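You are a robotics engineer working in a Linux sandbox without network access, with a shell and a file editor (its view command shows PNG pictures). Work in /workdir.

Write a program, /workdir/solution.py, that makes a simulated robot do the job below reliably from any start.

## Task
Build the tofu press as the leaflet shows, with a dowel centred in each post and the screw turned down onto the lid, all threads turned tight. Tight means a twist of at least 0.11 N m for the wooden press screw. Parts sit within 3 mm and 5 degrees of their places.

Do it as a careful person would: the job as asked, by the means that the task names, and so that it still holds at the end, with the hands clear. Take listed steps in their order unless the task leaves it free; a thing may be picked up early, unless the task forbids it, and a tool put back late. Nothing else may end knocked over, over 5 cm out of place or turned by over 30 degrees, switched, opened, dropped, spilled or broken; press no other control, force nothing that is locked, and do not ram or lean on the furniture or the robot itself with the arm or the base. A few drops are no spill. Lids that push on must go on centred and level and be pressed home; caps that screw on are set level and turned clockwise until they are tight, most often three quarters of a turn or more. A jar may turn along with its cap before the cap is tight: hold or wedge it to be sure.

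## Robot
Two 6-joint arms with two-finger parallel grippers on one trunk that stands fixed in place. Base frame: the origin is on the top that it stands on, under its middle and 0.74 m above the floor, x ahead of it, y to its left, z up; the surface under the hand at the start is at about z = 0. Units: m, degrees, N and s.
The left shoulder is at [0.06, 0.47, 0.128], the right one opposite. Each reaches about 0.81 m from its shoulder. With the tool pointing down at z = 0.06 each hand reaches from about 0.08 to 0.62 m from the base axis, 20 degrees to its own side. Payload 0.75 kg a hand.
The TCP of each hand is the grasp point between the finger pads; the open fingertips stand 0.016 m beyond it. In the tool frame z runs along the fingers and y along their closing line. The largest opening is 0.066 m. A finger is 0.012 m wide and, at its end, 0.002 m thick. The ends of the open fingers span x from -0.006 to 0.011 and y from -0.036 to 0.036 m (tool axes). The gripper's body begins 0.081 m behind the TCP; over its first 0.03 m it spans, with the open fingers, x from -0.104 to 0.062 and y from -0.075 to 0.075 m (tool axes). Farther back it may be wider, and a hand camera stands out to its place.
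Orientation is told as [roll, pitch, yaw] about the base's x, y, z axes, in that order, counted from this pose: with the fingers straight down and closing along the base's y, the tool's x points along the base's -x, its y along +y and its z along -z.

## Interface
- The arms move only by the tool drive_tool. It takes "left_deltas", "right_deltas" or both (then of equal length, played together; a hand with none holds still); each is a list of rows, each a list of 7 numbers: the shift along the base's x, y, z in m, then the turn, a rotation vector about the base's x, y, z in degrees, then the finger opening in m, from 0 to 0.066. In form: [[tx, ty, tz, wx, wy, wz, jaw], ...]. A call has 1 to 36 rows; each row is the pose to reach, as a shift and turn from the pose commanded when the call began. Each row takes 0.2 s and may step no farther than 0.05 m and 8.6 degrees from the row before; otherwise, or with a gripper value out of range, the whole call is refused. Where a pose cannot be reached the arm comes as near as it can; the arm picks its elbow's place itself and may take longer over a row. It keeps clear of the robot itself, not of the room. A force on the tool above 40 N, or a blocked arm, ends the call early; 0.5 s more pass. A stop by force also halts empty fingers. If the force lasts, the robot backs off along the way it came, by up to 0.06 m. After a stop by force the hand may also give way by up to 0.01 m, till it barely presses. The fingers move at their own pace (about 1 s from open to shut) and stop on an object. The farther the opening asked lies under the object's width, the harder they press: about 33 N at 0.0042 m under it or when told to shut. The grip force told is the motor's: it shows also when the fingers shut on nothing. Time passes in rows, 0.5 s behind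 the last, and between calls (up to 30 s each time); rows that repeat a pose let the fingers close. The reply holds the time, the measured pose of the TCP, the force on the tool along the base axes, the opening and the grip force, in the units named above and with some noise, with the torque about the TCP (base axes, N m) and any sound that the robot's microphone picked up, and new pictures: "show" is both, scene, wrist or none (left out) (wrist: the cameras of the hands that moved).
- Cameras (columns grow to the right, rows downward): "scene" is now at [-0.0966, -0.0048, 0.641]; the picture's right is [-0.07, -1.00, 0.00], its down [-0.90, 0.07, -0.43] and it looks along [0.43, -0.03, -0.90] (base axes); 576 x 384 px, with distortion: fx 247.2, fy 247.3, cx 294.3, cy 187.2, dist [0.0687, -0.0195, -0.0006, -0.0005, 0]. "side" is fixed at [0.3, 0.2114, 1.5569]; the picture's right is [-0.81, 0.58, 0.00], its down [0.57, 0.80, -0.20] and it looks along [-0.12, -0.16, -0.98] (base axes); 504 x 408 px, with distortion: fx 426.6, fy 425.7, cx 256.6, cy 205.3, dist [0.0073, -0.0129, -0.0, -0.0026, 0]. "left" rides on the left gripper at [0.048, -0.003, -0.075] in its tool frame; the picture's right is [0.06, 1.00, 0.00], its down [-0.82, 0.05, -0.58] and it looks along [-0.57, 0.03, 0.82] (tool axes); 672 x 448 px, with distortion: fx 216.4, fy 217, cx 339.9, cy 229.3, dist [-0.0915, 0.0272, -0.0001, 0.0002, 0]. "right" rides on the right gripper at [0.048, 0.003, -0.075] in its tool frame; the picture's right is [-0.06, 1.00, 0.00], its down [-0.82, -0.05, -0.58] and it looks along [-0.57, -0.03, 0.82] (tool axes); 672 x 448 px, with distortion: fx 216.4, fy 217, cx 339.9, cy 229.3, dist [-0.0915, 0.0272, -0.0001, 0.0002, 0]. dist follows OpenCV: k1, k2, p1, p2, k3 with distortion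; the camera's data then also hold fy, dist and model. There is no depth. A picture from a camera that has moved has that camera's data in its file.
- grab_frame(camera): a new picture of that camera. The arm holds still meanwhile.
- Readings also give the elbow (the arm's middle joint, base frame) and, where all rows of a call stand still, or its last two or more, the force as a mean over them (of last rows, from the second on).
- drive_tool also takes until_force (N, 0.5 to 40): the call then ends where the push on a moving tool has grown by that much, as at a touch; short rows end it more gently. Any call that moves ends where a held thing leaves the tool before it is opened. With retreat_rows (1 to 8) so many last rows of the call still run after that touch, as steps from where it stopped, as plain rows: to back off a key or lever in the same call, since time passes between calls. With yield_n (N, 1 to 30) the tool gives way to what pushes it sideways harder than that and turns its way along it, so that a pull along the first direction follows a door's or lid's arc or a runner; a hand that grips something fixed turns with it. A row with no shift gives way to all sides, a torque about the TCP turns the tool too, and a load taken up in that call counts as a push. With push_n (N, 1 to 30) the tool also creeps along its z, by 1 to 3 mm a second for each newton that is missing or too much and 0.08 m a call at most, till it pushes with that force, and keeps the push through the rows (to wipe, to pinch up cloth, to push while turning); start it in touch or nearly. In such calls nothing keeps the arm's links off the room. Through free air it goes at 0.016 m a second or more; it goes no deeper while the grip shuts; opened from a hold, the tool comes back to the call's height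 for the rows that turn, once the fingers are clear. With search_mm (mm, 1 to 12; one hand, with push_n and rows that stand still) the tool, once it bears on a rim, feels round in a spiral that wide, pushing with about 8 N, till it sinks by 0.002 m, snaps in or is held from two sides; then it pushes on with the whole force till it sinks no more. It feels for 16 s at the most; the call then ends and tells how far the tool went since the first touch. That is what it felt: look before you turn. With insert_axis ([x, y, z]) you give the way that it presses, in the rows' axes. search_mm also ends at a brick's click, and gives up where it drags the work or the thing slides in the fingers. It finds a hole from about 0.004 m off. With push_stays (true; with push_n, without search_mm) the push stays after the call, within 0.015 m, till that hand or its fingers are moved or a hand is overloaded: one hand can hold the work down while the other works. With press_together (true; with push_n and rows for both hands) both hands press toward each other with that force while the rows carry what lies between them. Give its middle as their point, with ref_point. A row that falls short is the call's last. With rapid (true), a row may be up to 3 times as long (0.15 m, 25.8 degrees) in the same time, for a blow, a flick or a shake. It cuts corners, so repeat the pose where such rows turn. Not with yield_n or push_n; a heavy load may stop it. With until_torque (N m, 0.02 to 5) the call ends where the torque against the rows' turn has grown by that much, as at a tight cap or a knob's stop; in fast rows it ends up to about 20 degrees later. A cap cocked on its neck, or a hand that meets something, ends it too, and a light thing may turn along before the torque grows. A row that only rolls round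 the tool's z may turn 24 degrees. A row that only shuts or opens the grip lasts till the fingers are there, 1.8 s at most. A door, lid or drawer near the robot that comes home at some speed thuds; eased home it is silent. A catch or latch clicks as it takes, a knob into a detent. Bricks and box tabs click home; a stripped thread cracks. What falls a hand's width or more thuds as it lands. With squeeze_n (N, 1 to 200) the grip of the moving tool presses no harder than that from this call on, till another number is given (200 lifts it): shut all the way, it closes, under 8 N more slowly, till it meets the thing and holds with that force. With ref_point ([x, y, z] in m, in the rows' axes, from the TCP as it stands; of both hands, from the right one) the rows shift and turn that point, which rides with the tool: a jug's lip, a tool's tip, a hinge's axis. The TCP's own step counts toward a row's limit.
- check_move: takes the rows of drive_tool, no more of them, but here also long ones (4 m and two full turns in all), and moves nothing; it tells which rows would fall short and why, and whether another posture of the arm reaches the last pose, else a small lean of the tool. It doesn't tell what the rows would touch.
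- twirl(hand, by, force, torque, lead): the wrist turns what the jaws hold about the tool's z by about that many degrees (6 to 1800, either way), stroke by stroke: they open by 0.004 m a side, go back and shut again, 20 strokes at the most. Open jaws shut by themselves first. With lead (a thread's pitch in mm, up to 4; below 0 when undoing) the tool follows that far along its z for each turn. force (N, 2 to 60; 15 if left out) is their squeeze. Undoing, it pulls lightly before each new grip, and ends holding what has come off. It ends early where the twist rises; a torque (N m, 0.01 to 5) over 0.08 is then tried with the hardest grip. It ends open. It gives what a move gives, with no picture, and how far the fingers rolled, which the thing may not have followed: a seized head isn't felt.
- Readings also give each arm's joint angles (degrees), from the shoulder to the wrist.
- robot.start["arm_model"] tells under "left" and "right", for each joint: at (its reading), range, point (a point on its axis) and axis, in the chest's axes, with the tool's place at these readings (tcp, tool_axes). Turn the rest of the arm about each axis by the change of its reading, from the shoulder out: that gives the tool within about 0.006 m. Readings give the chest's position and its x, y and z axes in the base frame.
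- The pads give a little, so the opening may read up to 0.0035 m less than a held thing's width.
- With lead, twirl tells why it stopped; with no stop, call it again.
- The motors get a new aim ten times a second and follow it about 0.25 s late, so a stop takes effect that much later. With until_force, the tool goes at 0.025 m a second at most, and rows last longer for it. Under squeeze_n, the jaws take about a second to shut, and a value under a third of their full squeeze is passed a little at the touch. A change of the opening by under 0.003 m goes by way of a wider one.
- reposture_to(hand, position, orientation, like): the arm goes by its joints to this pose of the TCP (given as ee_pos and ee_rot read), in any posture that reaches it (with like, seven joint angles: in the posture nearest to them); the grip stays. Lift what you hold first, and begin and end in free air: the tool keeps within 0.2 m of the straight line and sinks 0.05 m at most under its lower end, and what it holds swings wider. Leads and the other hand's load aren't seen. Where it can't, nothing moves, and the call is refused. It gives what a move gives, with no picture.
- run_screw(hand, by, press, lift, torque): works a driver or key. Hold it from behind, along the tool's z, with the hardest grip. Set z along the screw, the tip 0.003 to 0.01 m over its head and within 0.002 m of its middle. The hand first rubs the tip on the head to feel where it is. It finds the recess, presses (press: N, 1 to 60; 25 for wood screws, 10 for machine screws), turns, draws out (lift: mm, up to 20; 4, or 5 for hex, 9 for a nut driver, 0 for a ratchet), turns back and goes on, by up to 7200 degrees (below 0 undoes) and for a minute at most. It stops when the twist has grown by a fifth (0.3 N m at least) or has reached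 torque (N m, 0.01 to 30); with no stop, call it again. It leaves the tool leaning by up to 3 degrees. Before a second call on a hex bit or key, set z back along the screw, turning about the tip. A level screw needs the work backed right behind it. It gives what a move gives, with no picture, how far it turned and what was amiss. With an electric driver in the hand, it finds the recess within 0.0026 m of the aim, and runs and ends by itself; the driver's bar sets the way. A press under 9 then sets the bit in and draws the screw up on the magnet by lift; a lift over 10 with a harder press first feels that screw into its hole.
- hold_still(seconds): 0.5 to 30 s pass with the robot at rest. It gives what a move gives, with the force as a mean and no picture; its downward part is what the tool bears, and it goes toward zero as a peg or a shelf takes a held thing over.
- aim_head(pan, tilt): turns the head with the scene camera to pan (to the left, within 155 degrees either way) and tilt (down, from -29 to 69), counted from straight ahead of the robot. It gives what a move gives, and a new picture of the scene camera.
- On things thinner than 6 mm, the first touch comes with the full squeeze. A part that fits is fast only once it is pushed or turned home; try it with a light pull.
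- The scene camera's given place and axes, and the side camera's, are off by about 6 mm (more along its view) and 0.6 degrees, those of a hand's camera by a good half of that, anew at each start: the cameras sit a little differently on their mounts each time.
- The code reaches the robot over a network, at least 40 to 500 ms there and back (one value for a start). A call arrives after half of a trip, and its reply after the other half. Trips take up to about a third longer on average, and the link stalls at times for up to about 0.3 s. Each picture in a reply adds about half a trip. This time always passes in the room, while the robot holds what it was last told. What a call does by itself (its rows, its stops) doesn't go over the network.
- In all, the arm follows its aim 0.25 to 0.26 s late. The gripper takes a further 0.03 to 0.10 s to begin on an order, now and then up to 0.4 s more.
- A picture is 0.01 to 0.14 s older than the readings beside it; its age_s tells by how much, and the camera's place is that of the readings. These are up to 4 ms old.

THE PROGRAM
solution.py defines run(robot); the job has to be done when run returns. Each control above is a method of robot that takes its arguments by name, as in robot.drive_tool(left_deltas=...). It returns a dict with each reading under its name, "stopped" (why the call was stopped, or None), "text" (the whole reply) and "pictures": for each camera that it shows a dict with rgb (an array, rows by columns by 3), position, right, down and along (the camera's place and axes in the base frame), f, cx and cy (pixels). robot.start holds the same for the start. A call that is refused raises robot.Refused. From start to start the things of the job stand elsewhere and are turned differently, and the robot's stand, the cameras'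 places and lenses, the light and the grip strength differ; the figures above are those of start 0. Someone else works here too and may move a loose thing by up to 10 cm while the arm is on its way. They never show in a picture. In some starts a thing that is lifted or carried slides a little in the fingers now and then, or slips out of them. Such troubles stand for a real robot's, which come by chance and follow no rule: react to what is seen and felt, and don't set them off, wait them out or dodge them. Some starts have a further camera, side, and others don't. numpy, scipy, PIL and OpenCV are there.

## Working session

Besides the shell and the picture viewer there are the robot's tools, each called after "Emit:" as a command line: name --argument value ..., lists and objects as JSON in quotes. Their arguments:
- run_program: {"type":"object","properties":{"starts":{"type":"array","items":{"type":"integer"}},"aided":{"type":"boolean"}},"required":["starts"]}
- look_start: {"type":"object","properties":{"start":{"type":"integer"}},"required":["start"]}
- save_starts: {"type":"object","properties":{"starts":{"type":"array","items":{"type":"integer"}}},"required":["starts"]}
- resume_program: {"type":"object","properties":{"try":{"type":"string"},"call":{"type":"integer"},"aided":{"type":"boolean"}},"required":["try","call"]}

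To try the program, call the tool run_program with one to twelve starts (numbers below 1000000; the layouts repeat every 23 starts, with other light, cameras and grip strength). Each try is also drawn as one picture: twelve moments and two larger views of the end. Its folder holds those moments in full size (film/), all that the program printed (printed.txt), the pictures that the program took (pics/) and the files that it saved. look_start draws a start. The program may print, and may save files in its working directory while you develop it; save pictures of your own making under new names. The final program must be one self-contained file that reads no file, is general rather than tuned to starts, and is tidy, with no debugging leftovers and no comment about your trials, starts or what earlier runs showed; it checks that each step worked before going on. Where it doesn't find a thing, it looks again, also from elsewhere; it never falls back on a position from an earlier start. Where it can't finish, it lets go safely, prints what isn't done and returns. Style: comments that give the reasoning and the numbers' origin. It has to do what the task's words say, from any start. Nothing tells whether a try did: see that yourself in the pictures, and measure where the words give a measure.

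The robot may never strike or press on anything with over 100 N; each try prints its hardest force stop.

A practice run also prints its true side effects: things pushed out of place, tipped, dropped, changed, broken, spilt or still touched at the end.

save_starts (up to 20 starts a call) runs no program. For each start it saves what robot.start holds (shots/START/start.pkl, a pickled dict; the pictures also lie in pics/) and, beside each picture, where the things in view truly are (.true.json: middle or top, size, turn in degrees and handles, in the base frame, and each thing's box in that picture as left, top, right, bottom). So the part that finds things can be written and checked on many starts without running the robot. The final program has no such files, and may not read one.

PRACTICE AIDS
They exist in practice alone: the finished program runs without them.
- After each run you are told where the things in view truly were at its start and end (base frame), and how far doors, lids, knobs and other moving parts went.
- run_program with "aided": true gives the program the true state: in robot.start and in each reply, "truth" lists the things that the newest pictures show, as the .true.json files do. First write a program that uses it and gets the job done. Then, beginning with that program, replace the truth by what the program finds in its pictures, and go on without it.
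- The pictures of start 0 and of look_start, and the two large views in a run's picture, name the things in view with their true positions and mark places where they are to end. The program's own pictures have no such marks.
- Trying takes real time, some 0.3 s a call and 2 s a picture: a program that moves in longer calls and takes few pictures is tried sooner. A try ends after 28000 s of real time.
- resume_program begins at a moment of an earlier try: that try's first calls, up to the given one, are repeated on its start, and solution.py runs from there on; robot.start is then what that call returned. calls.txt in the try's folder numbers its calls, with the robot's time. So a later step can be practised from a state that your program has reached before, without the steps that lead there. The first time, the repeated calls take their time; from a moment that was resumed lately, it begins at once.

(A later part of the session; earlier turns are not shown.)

Emit:
run_program --starts '[1,2,3,4,5,6,7,8,9,10,11]'

```text
start 1: the program ran to its end; ended at 166 s after 86 calls; force stops 0; side effects: none; picture: runs/013_start1/film.png
truly, at the start (base frame, m): tofu press base middle [0.359, 0.014, 0.02], turned 119.0 degrees; long mould side middle [0.475, 0.433, 0.04], turned -89.0 degrees; short mould side middle [0.35, 0.442, 0.038], turned -89.0 degrees; press post middle [0.293, -0.412, 0.092], turned -38.0 degrees; beam dowel middle [0.338, -0.24, 0.024], turned -97.0 degrees; long mould side middle [0.415, 0.432, 0.04], turned -89.0 degrees; short mould side middle [0.29, 0.441, 0.038], turned -89.0 degrees; press post middle [0.552, -0.248, 0.082], turned -127.0 degrees; beam dowel middle [0.329, -0.309, 0.024], turned -97.0 degrees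; mould lid middle [0.166, 0.327, 0.038], turned 50.0 degrees; press beam middle [0.218, -0.379, 0.033], turned -92.0 degrees; wooden press screw middle [0.54, -0.411, 0.039], turned 32.0 degrees; blue draining board middle [0.381, 0.377, 0.011], turned -89.0 degrees; tofu press leaflet middle [0.625, 0.015, 0.133], turned -90.0 degrees; blue draining board middle [0.34, -0.342, 0.018], turned -97.0 degrees
truly, at the end (base frame, m): tofu press base middle [0.359, 0.014, 0.02], turned 119.0 degrees; long mould side middle [0.475, 0.433, 0.04], turned -89.0 degrees; short mould side middle [0.35, 0.442, 0.038], turned -89.0 degrees; press post middle [0.293, -0.412, 0.092], turned -38.0 degrees; beam dowel middle [0.338, -0.24, 0.024], turned -97.0 degrees; long mould side middle [0.415, 0.432, 0.04], turned -89.0 degrees; short mould side middle [0.29, 0.441, 0.038], turned -89.0 degrees; press post middle [0.552, -0.248, 0.082], turned -127.0 degrees; beam dowel middle [0.329, -0.309, 0.024], turned -97.0 degrees; mould lid middle [0.166, 0.327, 0.038], turned 50.0 degrees; press beam middle [0.218, -0.379, 0.033], turned -92.0 degrees; wooden press screw middle [0.54, -0.411, 0.039], turned 32.0 degrees; blue draining board middle [0.381, 0.377, 0.011], turned -89.0 degrees; blue draining board middle [0.34, -0.342, 0.018], turned -97.0 degrees
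left sync [-0.06  0.22  0.04  0.03 -0.04  0.04] 1.0
right sync [-0.05  0.47  0.61  0.03 -0.08 -0.05] 4.0

start 2: the program ran to its end; ended at 176 s after 86 calls; force stops 0; side effects: none; picture: runs/013_start2/film.png
truly, at the start (base frame, m): tofu press base middle [0.389, 0.017, 0.02], turned 79.0 degrees; long mould side middle [0.412, 0.477, 0.04], turned -79.0 degrees; short mould side middle [0.288, 0.464, 0.038], turned -79.0 degrees; press post middle [0.115, -0.255, 0.082], turned -155.0 degrees; beam dowel middle [0.354, -0.209, 0.024], turned -88.0 degrees; long mould side middle [0.353, 0.466, 0.04], turned -79.0 degrees; short mould side middle [0.229, 0.453, 0.038], turned -79.0 degrees; press post middle [0.324, -0.532, 0.082], turned -121.0 degrees; beam dowel middle [0.356, -0.279, 0.024], turned -88.0 degrees; mould lid middle [0.098, 0.148, 0.038], turned -15.0 degrees; press beam middle [0.193, -0.072, 0.021], turned 104.0 degrees; wooden press screw middle [0.396, -0.339, 0.049], turned -170.0 degrees; blue draining board middle [0.329, 0.406, 0.011], turned -79.0 degrees; tofu press leaflet middle [0.625, -0.017, 0.133], turned -89.0 degrees; blue draining board middle [0.372, -0.309, 0.018], turned -88.0 degrees
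truly, at the end (base frame, m): tofu press base middle [0.389, 0.017, 0.02], turned 79.0 degrees; long mould side middle [0.412, 0.477, 0.04], turned -79.0 degrees; short mould side middle [0.288, 0.464, 0.038], turned -79.0 degrees; press post middle [0.115, -0.255, 0.082], turned -155.0 degrees; beam dowel middle [0.354, -0.209, 0.024], turned -88.0 degrees; long mould side middle [0.353, 0.466, 0.04], turned -79.0 degrees; short mould side middle [0.229, 0.453, 0.038], turned -79.0 degrees; press post middle [0.324, -0.532, 0.082], turned -121.0 degrees; beam dowel middle [0.356, -0.279, 0.024], turned -88.0 degrees; mould lid middle [0.098, 0.148, 0.038], turned -15.0 degrees; press beam middle [0.193, -0.072, 0.021], turned 104.0 degrees; wooden press screw middle [0.396, -0.339, 0.049], turned -170.0 degrees; blue draining board middle [0.329, 0.406, 0.011], turned -79.0 degrees; blue draining board middle [0.372, -0.309, 0.018], turned -88.0 degrees
left sync [-0.01  0.13  0.08  0.03 -0.07 -0.  ] 1.0
right sync [ 0.03  0.26  0.23 -0.05  0.05  0.  ] 4.4

start 3: the program ran to its end; ended at 159 s after 86 calls; force stops 0; side effects: none; picture: runs/013_start3/film.png
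truly, at the start (base frame, m): tofu press base middle [0.199, -0.027, 0.02], turned 5.0 degrees; long mould side middle [0.45, 0.437, 0.04], turned -90.0 degrees; short mould side middle [0.325, 0.448, 0.038], turned -90.0 degrees; press post middle [0.337, -0.421, 0.092], turned 104.0 degrees; beam dowel middle [0.354, -0.249, 0.024], turned -89.0 degrees; long mould side middle [0.39, 0.437, 0.04], turned -90.0 degrees; short mould side middle [0.265, 0.448, 0.038], turned -90.0 degrees; press post middle [0.349, -0.363, 0.092], turned 12.0 degrees; beam dowel middle [0.355, -0.319, 0.024], turned -89.0 degrees; mould lid middle [0.21, 0.218, 0.044], turned -44.0 degrees; press beam middle [0.271, -0.351, 0.033], turned -89.0 degrees; wooden press screw middle [0.162, -0.348, 0.039], turned 177.0 degrees; blue draining board middle [0.355, 0.383, 0.011], turned -90.0 degrees; blue draining board middle [0.371, -0.349, 0.018], turned -89.0 degrees; tofu press leaflet middle [0.629, 0.049, 0.133], turned -91.0 degrees
truly, at the end (base frame, m): tofu press base middle [0.199, -0.027, 0.02], turned 5.0 degrees; long mould side middle [0.45, 0.437, 0.04], turned -90.0 degrees; short mould side middle [0.325, 0.448, 0.038], turned -90.0 degrees; press post middle [0.337, -0.421, 0.092], turned 104.0 degrees; beam dowel middle [0.354, -0.249, 0.024], turned -89.0 degrees; long mould side middle [0.39, 0.437, 0.04], turned -90.0 degrees; short mould side middle [0.265, 0.448, 0.038], turned -90.0 degrees; press post middle [0.349, -0.363, 0.092], turned 12.0 degrees; beam dowel middle [0.355, -0.319, 0.024], turned -89.0 degrees; mould lid middle [0.21, 0.218, 0.044], turned -44.0 degrees; press beam middle [0.271, -0.351, 0.033], turned -89.0 degrees; wooden press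 screw middle [0.162, -0.348, 0.039], turned 177.0 degrees; blue draining board middle [0.355, 0.383, 0.011], turned -90.0 degrees; blue draining board middle [0.371, -0.349, 0.018], turned -89.0 degrees
left sync [-0.02  0.2   0.02  0.05 -0.   -0.02] 0.9
right sync [ 0.06  0.2   0.31 -0.09 -0.08  0.05] 4.5

start 4: the program ran to its end; ended at 166 s after 86 calls; force stops 0; side effects: none; picture: runs/013_start4/film.png
truly, at the start (base frame, m): tofu press base middle [0.313, 0.05, 0.02], turned -157.0 degrees; long mould side middle [0.46, 0.427, 0.04], turned -93.0 degrees; short mould side middle [0.335, 0.444, 0.038], turned -93.0 degrees; press post middle [0.603, -0.245, 0.082], turned 125.0 degrees; beam dowel middle [0.311, -0.203, 0.024], turned -94.0 degrees; long mould side middle [0.4, 0.43, 0.04], turned -93.0 degrees; short mould side middle [0.276, 0.447, 0.038], turned -93.0 degrees; press post middle [0.33, -0.376, 0.092], turned -155.0 degrees; beam dowel middle [0.306, -0.273, 0.024], turned -94.0 degrees; mould lid middle [0.271, 0.278, 0.048], turned -7.0 degrees; press beam middle [0.153, -0.254, 0.02], turned 93.0 degrees; wooden press screw middle [0.333, -0.455, 0.049], turned -8.0 degrees; blue draining board middle [0.362, 0.377, 0.011], turned -93.0 degrees; tofu press leaflet middle [0.614, 0.027, 0.133], turned -89.0 degrees; blue draining board middle [0.319, -0.305, 0.018], turned -94.0 degrees
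truly, at the end (base frame, m): tofu press base middle [0.313, 0.05, 0.02], turned -157.0 degrees; long mould side middle [0.46, 0.427, 0.04], turned -93.0 degrees; short mould side middle [0.335, 0.444, 0.038], turned -93.0 degrees; press post middle [0.603, -0.245, 0.082], turned 125.0 degrees; beam dowel middle [0.311, -0.203, 0.024], turned -94.0 degrees; long mould side middle [0.4, 0.43, 0.04], turned -93.0 degrees; short mould side middle [0.276, 0.447, 0.038], turned -93.0 degrees; press post middle [0.33, -0.376, 0.092], turned -155.0 degrees; beam dowel middle [0.306, -0.273, 0.024], turned -94.0 degrees; mould lid middle [0.271, 0.278, 0.048], turned -7.0 degrees; press beam middle [0.153, -0.254, 0.02], turned 93.0 degrees; wooden press screw middle [0.333, -0.455, 0.049], turned -8.0 degrees; blue draining board middle [0.362, 0.377, 0.011], turned -93.0 degrees; blue draining board middle [0.319, -0.305, 0.018], turned -94.0 degrees
left sync [ 0.02  0.12  0.08 -0.05 -0.01  0.01] 1.0
right sync [ 0.02 -1.25  3.64 -0.04 -1.81  0.  ] 3.5

start 5: the program ran to its end; ended at 157 s after 86 calls; force stops 0; side effects: none; picture: runs/013_start5/film.png
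truly, at the start (base frame, m): tofu press base middle [0.364, 0.032, 0.02], turned 87.0 degrees; long mould side middle [0.45, 0.419, 0.04], turned -94.0 degrees; short mould side middle [0.326, 0.437, 0.038], turned -94.0 degrees; press post middle [0.618, -0.382, 0.082], turned -16.0 degrees; beam dowel middle [0.318, -0.226, 0.024], turned -91.0 degrees; long mould side middle [0.39, 0.423, 0.04], turned -94.0 degrees; short mould side middle [0.266, 0.442, 0.038], turned -94.0 degrees; press post middle [0.421, -0.112, 0.057], turned 178.0 degrees; beam dowel middle [0.316, -0.296, 0.024], turned -91.0 degrees; mould lid middle [0.198, 0.302, 0.045], turned 64.0 degrees; press beam middle [0.137, -0.191, 0.015], turned -120.0 degrees; wooden press screw middle [0.353, -0.364, 0.049], turned 114.0 degrees; tofu press leaflet middle [0.59, -0.022, 0.133], turned -91.0 degrees; blue draining board middle [0.351, 0.371, 0.011], turned -94.0 degrees; blue draining board middle [0.33, -0.328, 0.018], turned -91.0 degrees
truly, at the end (base frame, m): tofu press base middle [0.364, 0.032, 0.02], turned 87.0 degrees; long mould side middle [0.45, 0.419, 0.04], turned -94.0 degrees; short mould side middle [0.326, 0.437, 0.038], turned -94.0 degrees; press post middle [0.618, -0.382, 0.082], turned -16.0 degrees; beam dowel middle [0.318, -0.226, 0.024], turned -91.0 degrees; long mould side middle [0.39, 0.423, 0.04], turned -94.0 degrees; short mould side middle [0.266, 0.442, 0.038], turned -94.0 degrees; press post middle [0.421, -0.112, 0.057], turned 178.0 degrees; beam dowel middle [0.316, -0.296, 0.024], turned -91.0 degrees; mould lid middle [0.198, 0.302, 0.045], turned 64.0 degrees; press beam middle [0.137, -0.191, 0.015], turned -120.0 degrees; wooden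 press screw middle [0.353, -0.364, 0.049], turned 114.0 degrees; blue draining board middle [0.351, 0.371, 0.011], turned -94.0 degrees; blue draining board middle [0.33, -0.328, 0.018], turned -91.0 degrees
left sync [-0.01  0.22  0.02 -0.01 -0.1  -0.01] 0.9
right sync [ 0.    0.27  0.36  0.01 -0.13  0.  ] 4.5

start 6: the program ran to its end; ended at 175 s after 86 calls; force stops 0; side effects: none; picture: runs/013_start6/film.png
truly, at the start (base frame, m): tofu press base middle [0.405, 0.026, 0.02], turned -95.0 degrees; long mould side middle [0.418, 0.411, 0.04], turned -107.0 degrees; short mould side middle [0.301, 0.456, 0.038], turned -107.0 degrees; press post middle [0.603, -0.309, 0.082], turned 149.0 degrees; beam dowel middle [0.34, -0.229, 0.024], turned -90.0 degrees; long mould side middle [0.36, 0.428, 0.04], turned -107.0 degrees; short mould side middle [0.243, 0.473, 0.038], turned -107.0 degrees; press post middle [0.584, -0.414, 0.082], turned -179.0 degrees; beam dowel middle [0.34, -0.299, 0.024], turned -90.0 degrees; mould lid middle [0.211, 0.0, 0.038], turned 74.0 degrees; press beam middle [0.167, -0.298, 0.015], turned 101.0 degrees; wooden press screw middle [0.469, -0.207, 0.049], turned -9.0 degrees; tofu press leaflet middle [0.622, -0.024, 0.133], turned -88.0 degrees; blue draining board middle [0.311, 0.385, 0.011], turned -107.0 degrees; blue draining board middle [0.355, -0.33, 0.018], turned -90.0 degrees
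truly, at the end (base frame, m): tofu press base middle [0.405, 0.026, 0.02], turned -95.0 degrees; long mould side middle [0.418, 0.411, 0.04], turned -107.0 degrees; short mould side middle [0.301, 0.456, 0.038], turned -107.0 degrees; press post middle [0.603, -0.309, 0.082], turned 149.0 degrees; beam dowel middle [0.34, -0.229, 0.024], turned -90.0 degrees; long mould side middle [0.36, 0.428, 0.04], turned -107.0 degrees; short mould side middle [0.243, 0.473, 0.038], turned -107.0 degrees; press post middle [0.584, -0.414, 0.082], turned -179.0 degrees; beam dowel middle [0.34, -0.299, 0.024], turned -90.0 degrees; mould lid middle [0.211, 0.0, 0.038], turned 74.0 degrees; press beam middle [0.167, -0.298, 0.015], turned 101.0 degrees; wooden press screw middle [0.469, -0.207, 0.049], turned -9.0 degrees; blue draining board middle [0.311, 0.385, 0.011], turned -107.0 degrees; blue draining board middle [0.355, -0.33, 0.018], turned -90.0 degrees
left sync [0.01 0.21 0.06 0.05 0.09 0.02] 1.0
right sync [-0.02  0.44  0.46 -0.01 -0.04 -0.03] 4.8

start 7: the program ran to its end; ended at 174 s after 86 calls; force stops 0; side effects: none; picture: runs/013_start7/film.png
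truly, at the start (base frame, m): tofu press base middle [0.339, 0.042, 0.02], turned 158.0 degrees; long mould side middle [0.439, 0.462, 0.04], turned -81.0 degrees; short mould side middle [0.314, 0.451, 0.038], turned -81.0 degrees; press post middle [0.354, -0.316, 0.092], turned -177.0 degrees; beam dowel middle [0.285, -0.196, 0.024], turned -84.0 degrees; long mould side middle [0.38, 0.452, 0.04], turned -81.0 degrees; short mould side middle [0.255, 0.441, 0.038], turned -81.0 degrees; press post middle [0.531, -0.385, 0.082], turned 20.0 degrees; beam dowel middle [0.293, -0.266, 0.024], turned -84.0 degrees; mould lid middle [0.371, 0.293, 0.048], turned 9.0 degrees; press beam middle [0.158, -0.284, 0.02], turned -84.0 degrees; wooden press screw middle [0.521, -0.504, 0.039], turned -117.0 degrees; blue draining board middle [0.355, 0.392, 0.011], turned -81.0 degrees; tofu press leaflet middle [0.624, 0.026, 0.133], turned -89.0 degrees; blue draining board middle [0.312, -0.295, 0.018], turned -84.0 degrees
truly, at the end (base frame, m): tofu press base middle [0.339, 0.042, 0.02], turned 158.0 degrees; long mould side middle [0.439, 0.462, 0.04], turned -81.0 degrees; short mould side middle [0.314, 0.451, 0.038], turned -81.0 degrees; press post middle [0.354, -0.316, 0.092], turned -177.0 degrees; beam dowel middle [0.285, -0.196, 0.024], turned -84.0 degrees; long mould side middle [0.38, 0.452, 0.04], turned -81.0 degrees; short mould side middle [0.255, 0.441, 0.038], turned -81.0 degrees; press post middle [0.531, -0.385, 0.082], turned 20.0 degrees; beam dowel middle [0.293, -0.266, 0.024], turned -84.0 degrees; mould lid middle [0.371, 0.293, 0.048], turned 9.0 degrees; press beam middle [0.158, -0.284, 0.02], turned -84.0 degrees; wooden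 press screw middle [0.521, -0.504, 0.039], turned -117.0 degrees; blue draining board middle [0.355, 0.392, 0.011], turned -81.0 degrees; blue draining board middle [0.312, -0.295, 0.018], turned -84.0 degrees
left sync [ 0.    0.24  0.04  0.06 -0.06  0.02] 1.0
right sync [-0.    0.59  0.08 -0.    0.22 -0.01] 4.8

start 8: the program ran to its end; ended at 161 s after 86 calls; force stops 0; side effects: none; picture: runs/013_start8/film.png
truly, at the start (base frame, m): tofu press base middle [0.356, 0.089, 0.02], turned 170.0 degrees; long mould side middle [0.446, 0.425, 0.04], turned -89.0 degrees; short mould side middle [0.321, 0.432, 0.038], turned -89.0 degrees; press post middle [0.474, -0.198, 0.092], turned 9.0 degrees; beam dowel middle [0.336, -0.241, 0.024], turned -91.0 degrees; long mould side middle [0.386, 0.424, 0.04], turned -89.0 degrees; short mould side middle [0.261, 0.431, 0.038], turned -89.0 degrees; press post middle [0.513, -0.458, 0.082], turned -20.0 degrees; beam dowel middle [0.334, -0.311, 0.024], turned -91.0 degrees; mould lid middle [0.227, 0.276, 0.048], turned -19.0 degrees; press beam middle [0.213, -0.26, 0.024], turned 89.0 degrees; wooden press screw middle [0.5, -0.378, 0.039], turned -66.0 degrees; blue draining board middle [0.352, 0.368, 0.011], turned -89.0 degrees; tofu press leaflet middle [0.623, 0.004, 0.133], turned -88.0 degrees; blue draining board middle [0.349, -0.342, 0.018], turned -91.0 degrees
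truly, at the end (base frame, m): tofu press base middle [0.356, 0.089, 0.02], turned 170.0 degrees; long mould side middle [0.446, 0.425, 0.04], turned -89.0 degrees; short mould side middle [0.321, 0.432, 0.038], turned -89.0 degrees; press post middle [0.474, -0.198, 0.092], turned 9.0 degrees; beam dowel middle [0.336, -0.241, 0.024], turned -91.0 degrees; long mould side middle [0.386, 0.424, 0.04], turned -89.0 degrees; short mould side middle [0.261, 0.431, 0.038], turned -89.0 degrees; press post middle [0.513, -0.458, 0.082], turned -20.0 degrees; beam dowel middle [0.334, -0.311, 0.024], turned -91.0 degrees; mould lid middle [0.227, 0.276, 0.048], turned -19.0 degrees; press beam middle [0.213, -0.26, 0.024], turned 89.0 degrees; wooden press screw middle [0.5, -0.378, 0.039], turned -66.0 degrees; blue draining board middle [0.352, 0.368, 0.011], turned -89.0 degrees; blue draining board middle [0.349, -0.342, 0.018], turned -91.0 degrees
left sync [-0.    0.07  0.16 -0.03 -0.13 -0.01] 0.9
right sync [ 0.02  0.41  0.55 -0.   -0.06  0.01] 3.4

start 9: the program ran to its end; ended at 176 s after 86 calls; force stops 0; side effects: none; picture: runs/013_start9/film.png
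truly, at the start (base frame, m): tofu press base middle [0.256, 0.014, 0.02], turned -100.0 degrees; long mould side middle [0.462, 0.404, 0.04], turned -86.0 degrees; short mould side middle [0.337, 0.405, 0.038], turned -86.0 degrees; press post middle [0.075, -0.157, 0.082], turned -38.0 degrees; beam dowel middle [0.349, -0.205, 0.024], turned -91.0 degrees; long mould side middle [0.402, 0.4, 0.04], turned -86.0 degrees; short mould side middle [0.277, 0.401, 0.038], turned -86.0 degrees; press post middle [0.621, -0.197, 0.016], turned 90.0 degrees; beam dowel middle [0.348, -0.275, 0.024], turned -91.0 degrees; mould lid middle [0.112, 0.247, 0.038], turned -145.0 degrees; press beam middle [0.27, -0.426, 0.028], turned 53.0 degrees; wooden press screw middle [0.537, -0.335, 0.039], turned -85.0 degrees; blue draining board middle [0.363, -0.306, 0.018], turned -91.0 degrees; blue draining board middle [0.371, 0.343, 0.011], turned -86.0 degrees
truly, at the end (base frame, m): tofu press base middle [0.256, 0.014, 0.02], turned -100.0 degrees; long mould side middle [0.462, 0.404, 0.04], turned -86.0 degrees; short mould side middle [0.337, 0.405, 0.038], turned -86.0 degrees; press post middle [0.075, -0.157, 0.082], turned -38.0 degrees; beam dowel middle [0.349, -0.205, 0.024], turned -91.0 degrees; long mould side middle [0.402, 0.4, 0.04], turned -86.0 degrees; short mould side middle [0.277, 0.401, 0.038], turned -86.0 degrees; press post middle [0.621, -0.197, 0.016], turned 90.0 degrees; beam dowel middle [0.348, -0.275, 0.024], turned -91.0 degrees; mould lid middle [0.112, 0.247, 0.038], turned -145.0 degrees; press beam middle [0.27, -0.426, 0.028], turned 53.0 degrees; wooden press screw middle [0.537, -0.335, 0.039], turned -85.0 degrees; blue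 draining board middle [0.371, 0.343, 0.011], turned -86.0 degrees; blue draining board middle [0.363, -0.306, 0.018], turned -91.0 degrees
left sync [ 0.01  0.04  0.07 -0.04  0.09  0.01] 1.0
right sync [ 0.05  0.19  0.03  0.   -0.03  0.05] 3.8

start 10: the program ran to its end; ended at 169 s after 86 calls; force stops 0; side effects: none; picture: runs/013_start10/film.png
truly, at the start (base frame, m): tofu press base middle [0.29, 0.034, 0.02], turned 12.0 degrees; long mould side middle [0.394, 0.48, 0.04], turned -88.0 degrees; short mould side middle [0.269, 0.486, 0.038], turned -88.0 degrees; press post middle [0.426, -0.348, 0.092], turned -36.0 degrees; beam dowel middle [0.29, -0.179, 0.024], turned -90.0 degrees; long mould side middle [0.334, 0.478, 0.04], turned -88.0 degrees; short mould side middle [0.209, 0.485, 0.038], turned -88.0 degrees; press post middle [0.414, -0.254, 0.092], turned -126.0 degrees; beam dowel middle [0.29, -0.249, 0.024], turned -90.0 degrees; mould lid middle [0.29, 0.236, 0.044], turned -83.0 degrees; press beam middle [0.205, -0.28, 0.033], turned -90.0 degrees; wooden press screw middle [0.441, -0.462, 0.039], turned -174.0 degrees; blue draining board middle [0.301, 0.422, 0.011], turned -88.0 degrees; tofu press leaflet middle [0.567, -0.01, 0.133], turned -94.0 degrees; blue draining board middle [0.305, -0.28, 0.018], turned -90.0 degrees
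truly, at the end (base frame, m): tofu press base middle [0.29, 0.034, 0.02], turned 12.0 degrees; long mould side middle [0.394, 0.48, 0.04], turned -88.0 degrees; short mould side middle [0.269, 0.486, 0.038], turned -88.0 degrees; press post middle [0.426, -0.348, 0.092], turned -36.0 degrees; beam dowel middle [0.29, -0.179, 0.024], turned -90.0 degrees; long mould side middle [0.334, 0.478, 0.04], turned -88.0 degrees; short mould side middle [0.209, 0.485, 0.038], turned -88.0 degrees; press post middle [0.414, -0.254, 0.092], turned -126.0 degrees; beam dowel middle [0.29, -0.249, 0.024], turned -90.0 degrees; mould lid middle [0.29, 0.236, 0.044], turned -83.0 degrees; press beam middle [0.205, -0.28, 0.033], turned -90.0 degrees; wooden press screw middle [0.441, -0.462, 0.039], turned -174.0 degrees; blue draining board middle [0.301, 0.422, 0.011], turned -88.0 degrees; blue draining board middle [0.305, -0.28, 0.018], turned -90.0 degrees
left sync [ 0.01  0.26 -0.07 -0.05  0.03  0.01] 1.4
right sync [-0.02  0.39  0.14  0.04  0.06 -0.01] 4.8

start 11: the program ran to its end; ended at 158 s after 86 calls; force stops 0; side effects: none; picture: runs/013_start11/film.png
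truly, at the start (base frame, m): tofu press base middle [0.378, 0.007, 0.02], turned -89.0 degrees; long mould side middle [0.462, 0.429, 0.04], turned -94.0 degrees; short mould side middle [0.338, 0.449, 0.038], turned -94.0 degrees; press post middle [0.337, -0.274, 0.092], turned 120.0 degrees; beam dowel middle [0.252, -0.198, 0.024], turned -89.0 degrees; long mould side middle [0.402, 0.434, 0.04], turned -94.0 degrees; short mould side middle [0.278, 0.453, 0.038], turned -94.0 degrees; press post middle [0.575, -0.329, 0.082], turned 61.0 degrees; beam dowel middle [0.254, -0.268, 0.024], turned -89.0 degrees; mould lid middle [0.135, 0.112, 0.038], turned -90.0 degrees; press beam middle [0.135, -0.125, 0.025], turned -81.0 degrees; wooden press screw middle [0.525, -0.475, 0.039], turned 69.0 degrees; blue draining board middle [0.269, -0.299, 0.018], turned -89.0 degrees; blue draining board middle [0.363, 0.382, 0.011], turned -94.0 degrees; tofu press leaflet middle [0.629, 0.05, 0.133], turned -91.0 degrees
truly, at the end (base frame, m): tofu press base middle [0.378, 0.007, 0.02], turned -89.0 degrees; long mould side middle [0.462, 0.429, 0.04], turned -94.0 degrees; short mould side middle [0.338, 0.449, 0.038], turned -94.0 degrees; press post middle [0.337, -0.274, 0.092], turned 120.0 degrees; beam dowel middle [0.252, -0.198, 0.024], turned -89.0 degrees; long mould side middle [0.402, 0.434, 0.04], turned -94.0 degrees; short mould side middle [0.278, 0.453, 0.038], turned -94.0 degrees; press post middle [0.575, -0.329, 0.082], turned 61.0 degrees; beam dowel middle [0.254, -0.268, 0.024], turned -89.0 degrees; mould lid middle [0.135, 0.112, 0.038], turned -90.0 degrees; press beam middle [0.135, -0.125, 0.025], turned -81.0 degrees; wooden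 press screw middle [0.525, -0.475, 0.039], turned 69.0 degrees; blue draining board middle [0.363, 0.382, 0.011], turned -94.0 degrees; blue draining board middle [0.269, -0.299, 0.018], turned -89.0 degrees
left sync [-0.02  0.18  0.1  -0.01 -0.14 -0.02] 0.9
right sync [ 0.    0.33  0.04 -0.11 -0.06 -0.03] 4.4
```

```bash
cd /workdir; ls; ls dev tmp runs; cat build.sh
```

```text
__pycache__
build.sh
dev
pics
runs
shots
solution.py
start0
tmp
dev:
flag.py
k0.py
k1.py
p1_geom.py
p3_fit.py
p4_arm.py
shapes_par.py
x0.py
x1.py
x2.py
x3.py
x4.py
x5.py
x6.py
x7.py

runs:
003_start0
004_start0
005_start0
005_start11
005_start6
006_start0
007_start10
007_start16
007_start19
008_start0
009_start0
010_start0
011_start0
012_start0
013_start1
013_start10
013_start11
013_start2
013_start3
013_start4
013_start5
013_start6
013_start7
013_start8
013_start9

tmp:
a.png
b.png
cal0.pkl
cal1.pkl
cal2.pkl
cal3.pkl
cam.py
dv.py
mont.py
t1.py
t2.py
t3.py
t4.py
t5.py
t6.py
t7.py
t8.py
u1.py
u10.py
u2.py
u3.py
u4.py
u5.py
u6.py
u7.py
u8.py
u9.py
v1.py
v2.py
v3.py
#!/bin/bash
cd /workdir/dev && cat "$@" > ../solution.py && python3 -m py_compile ../solution.py
```

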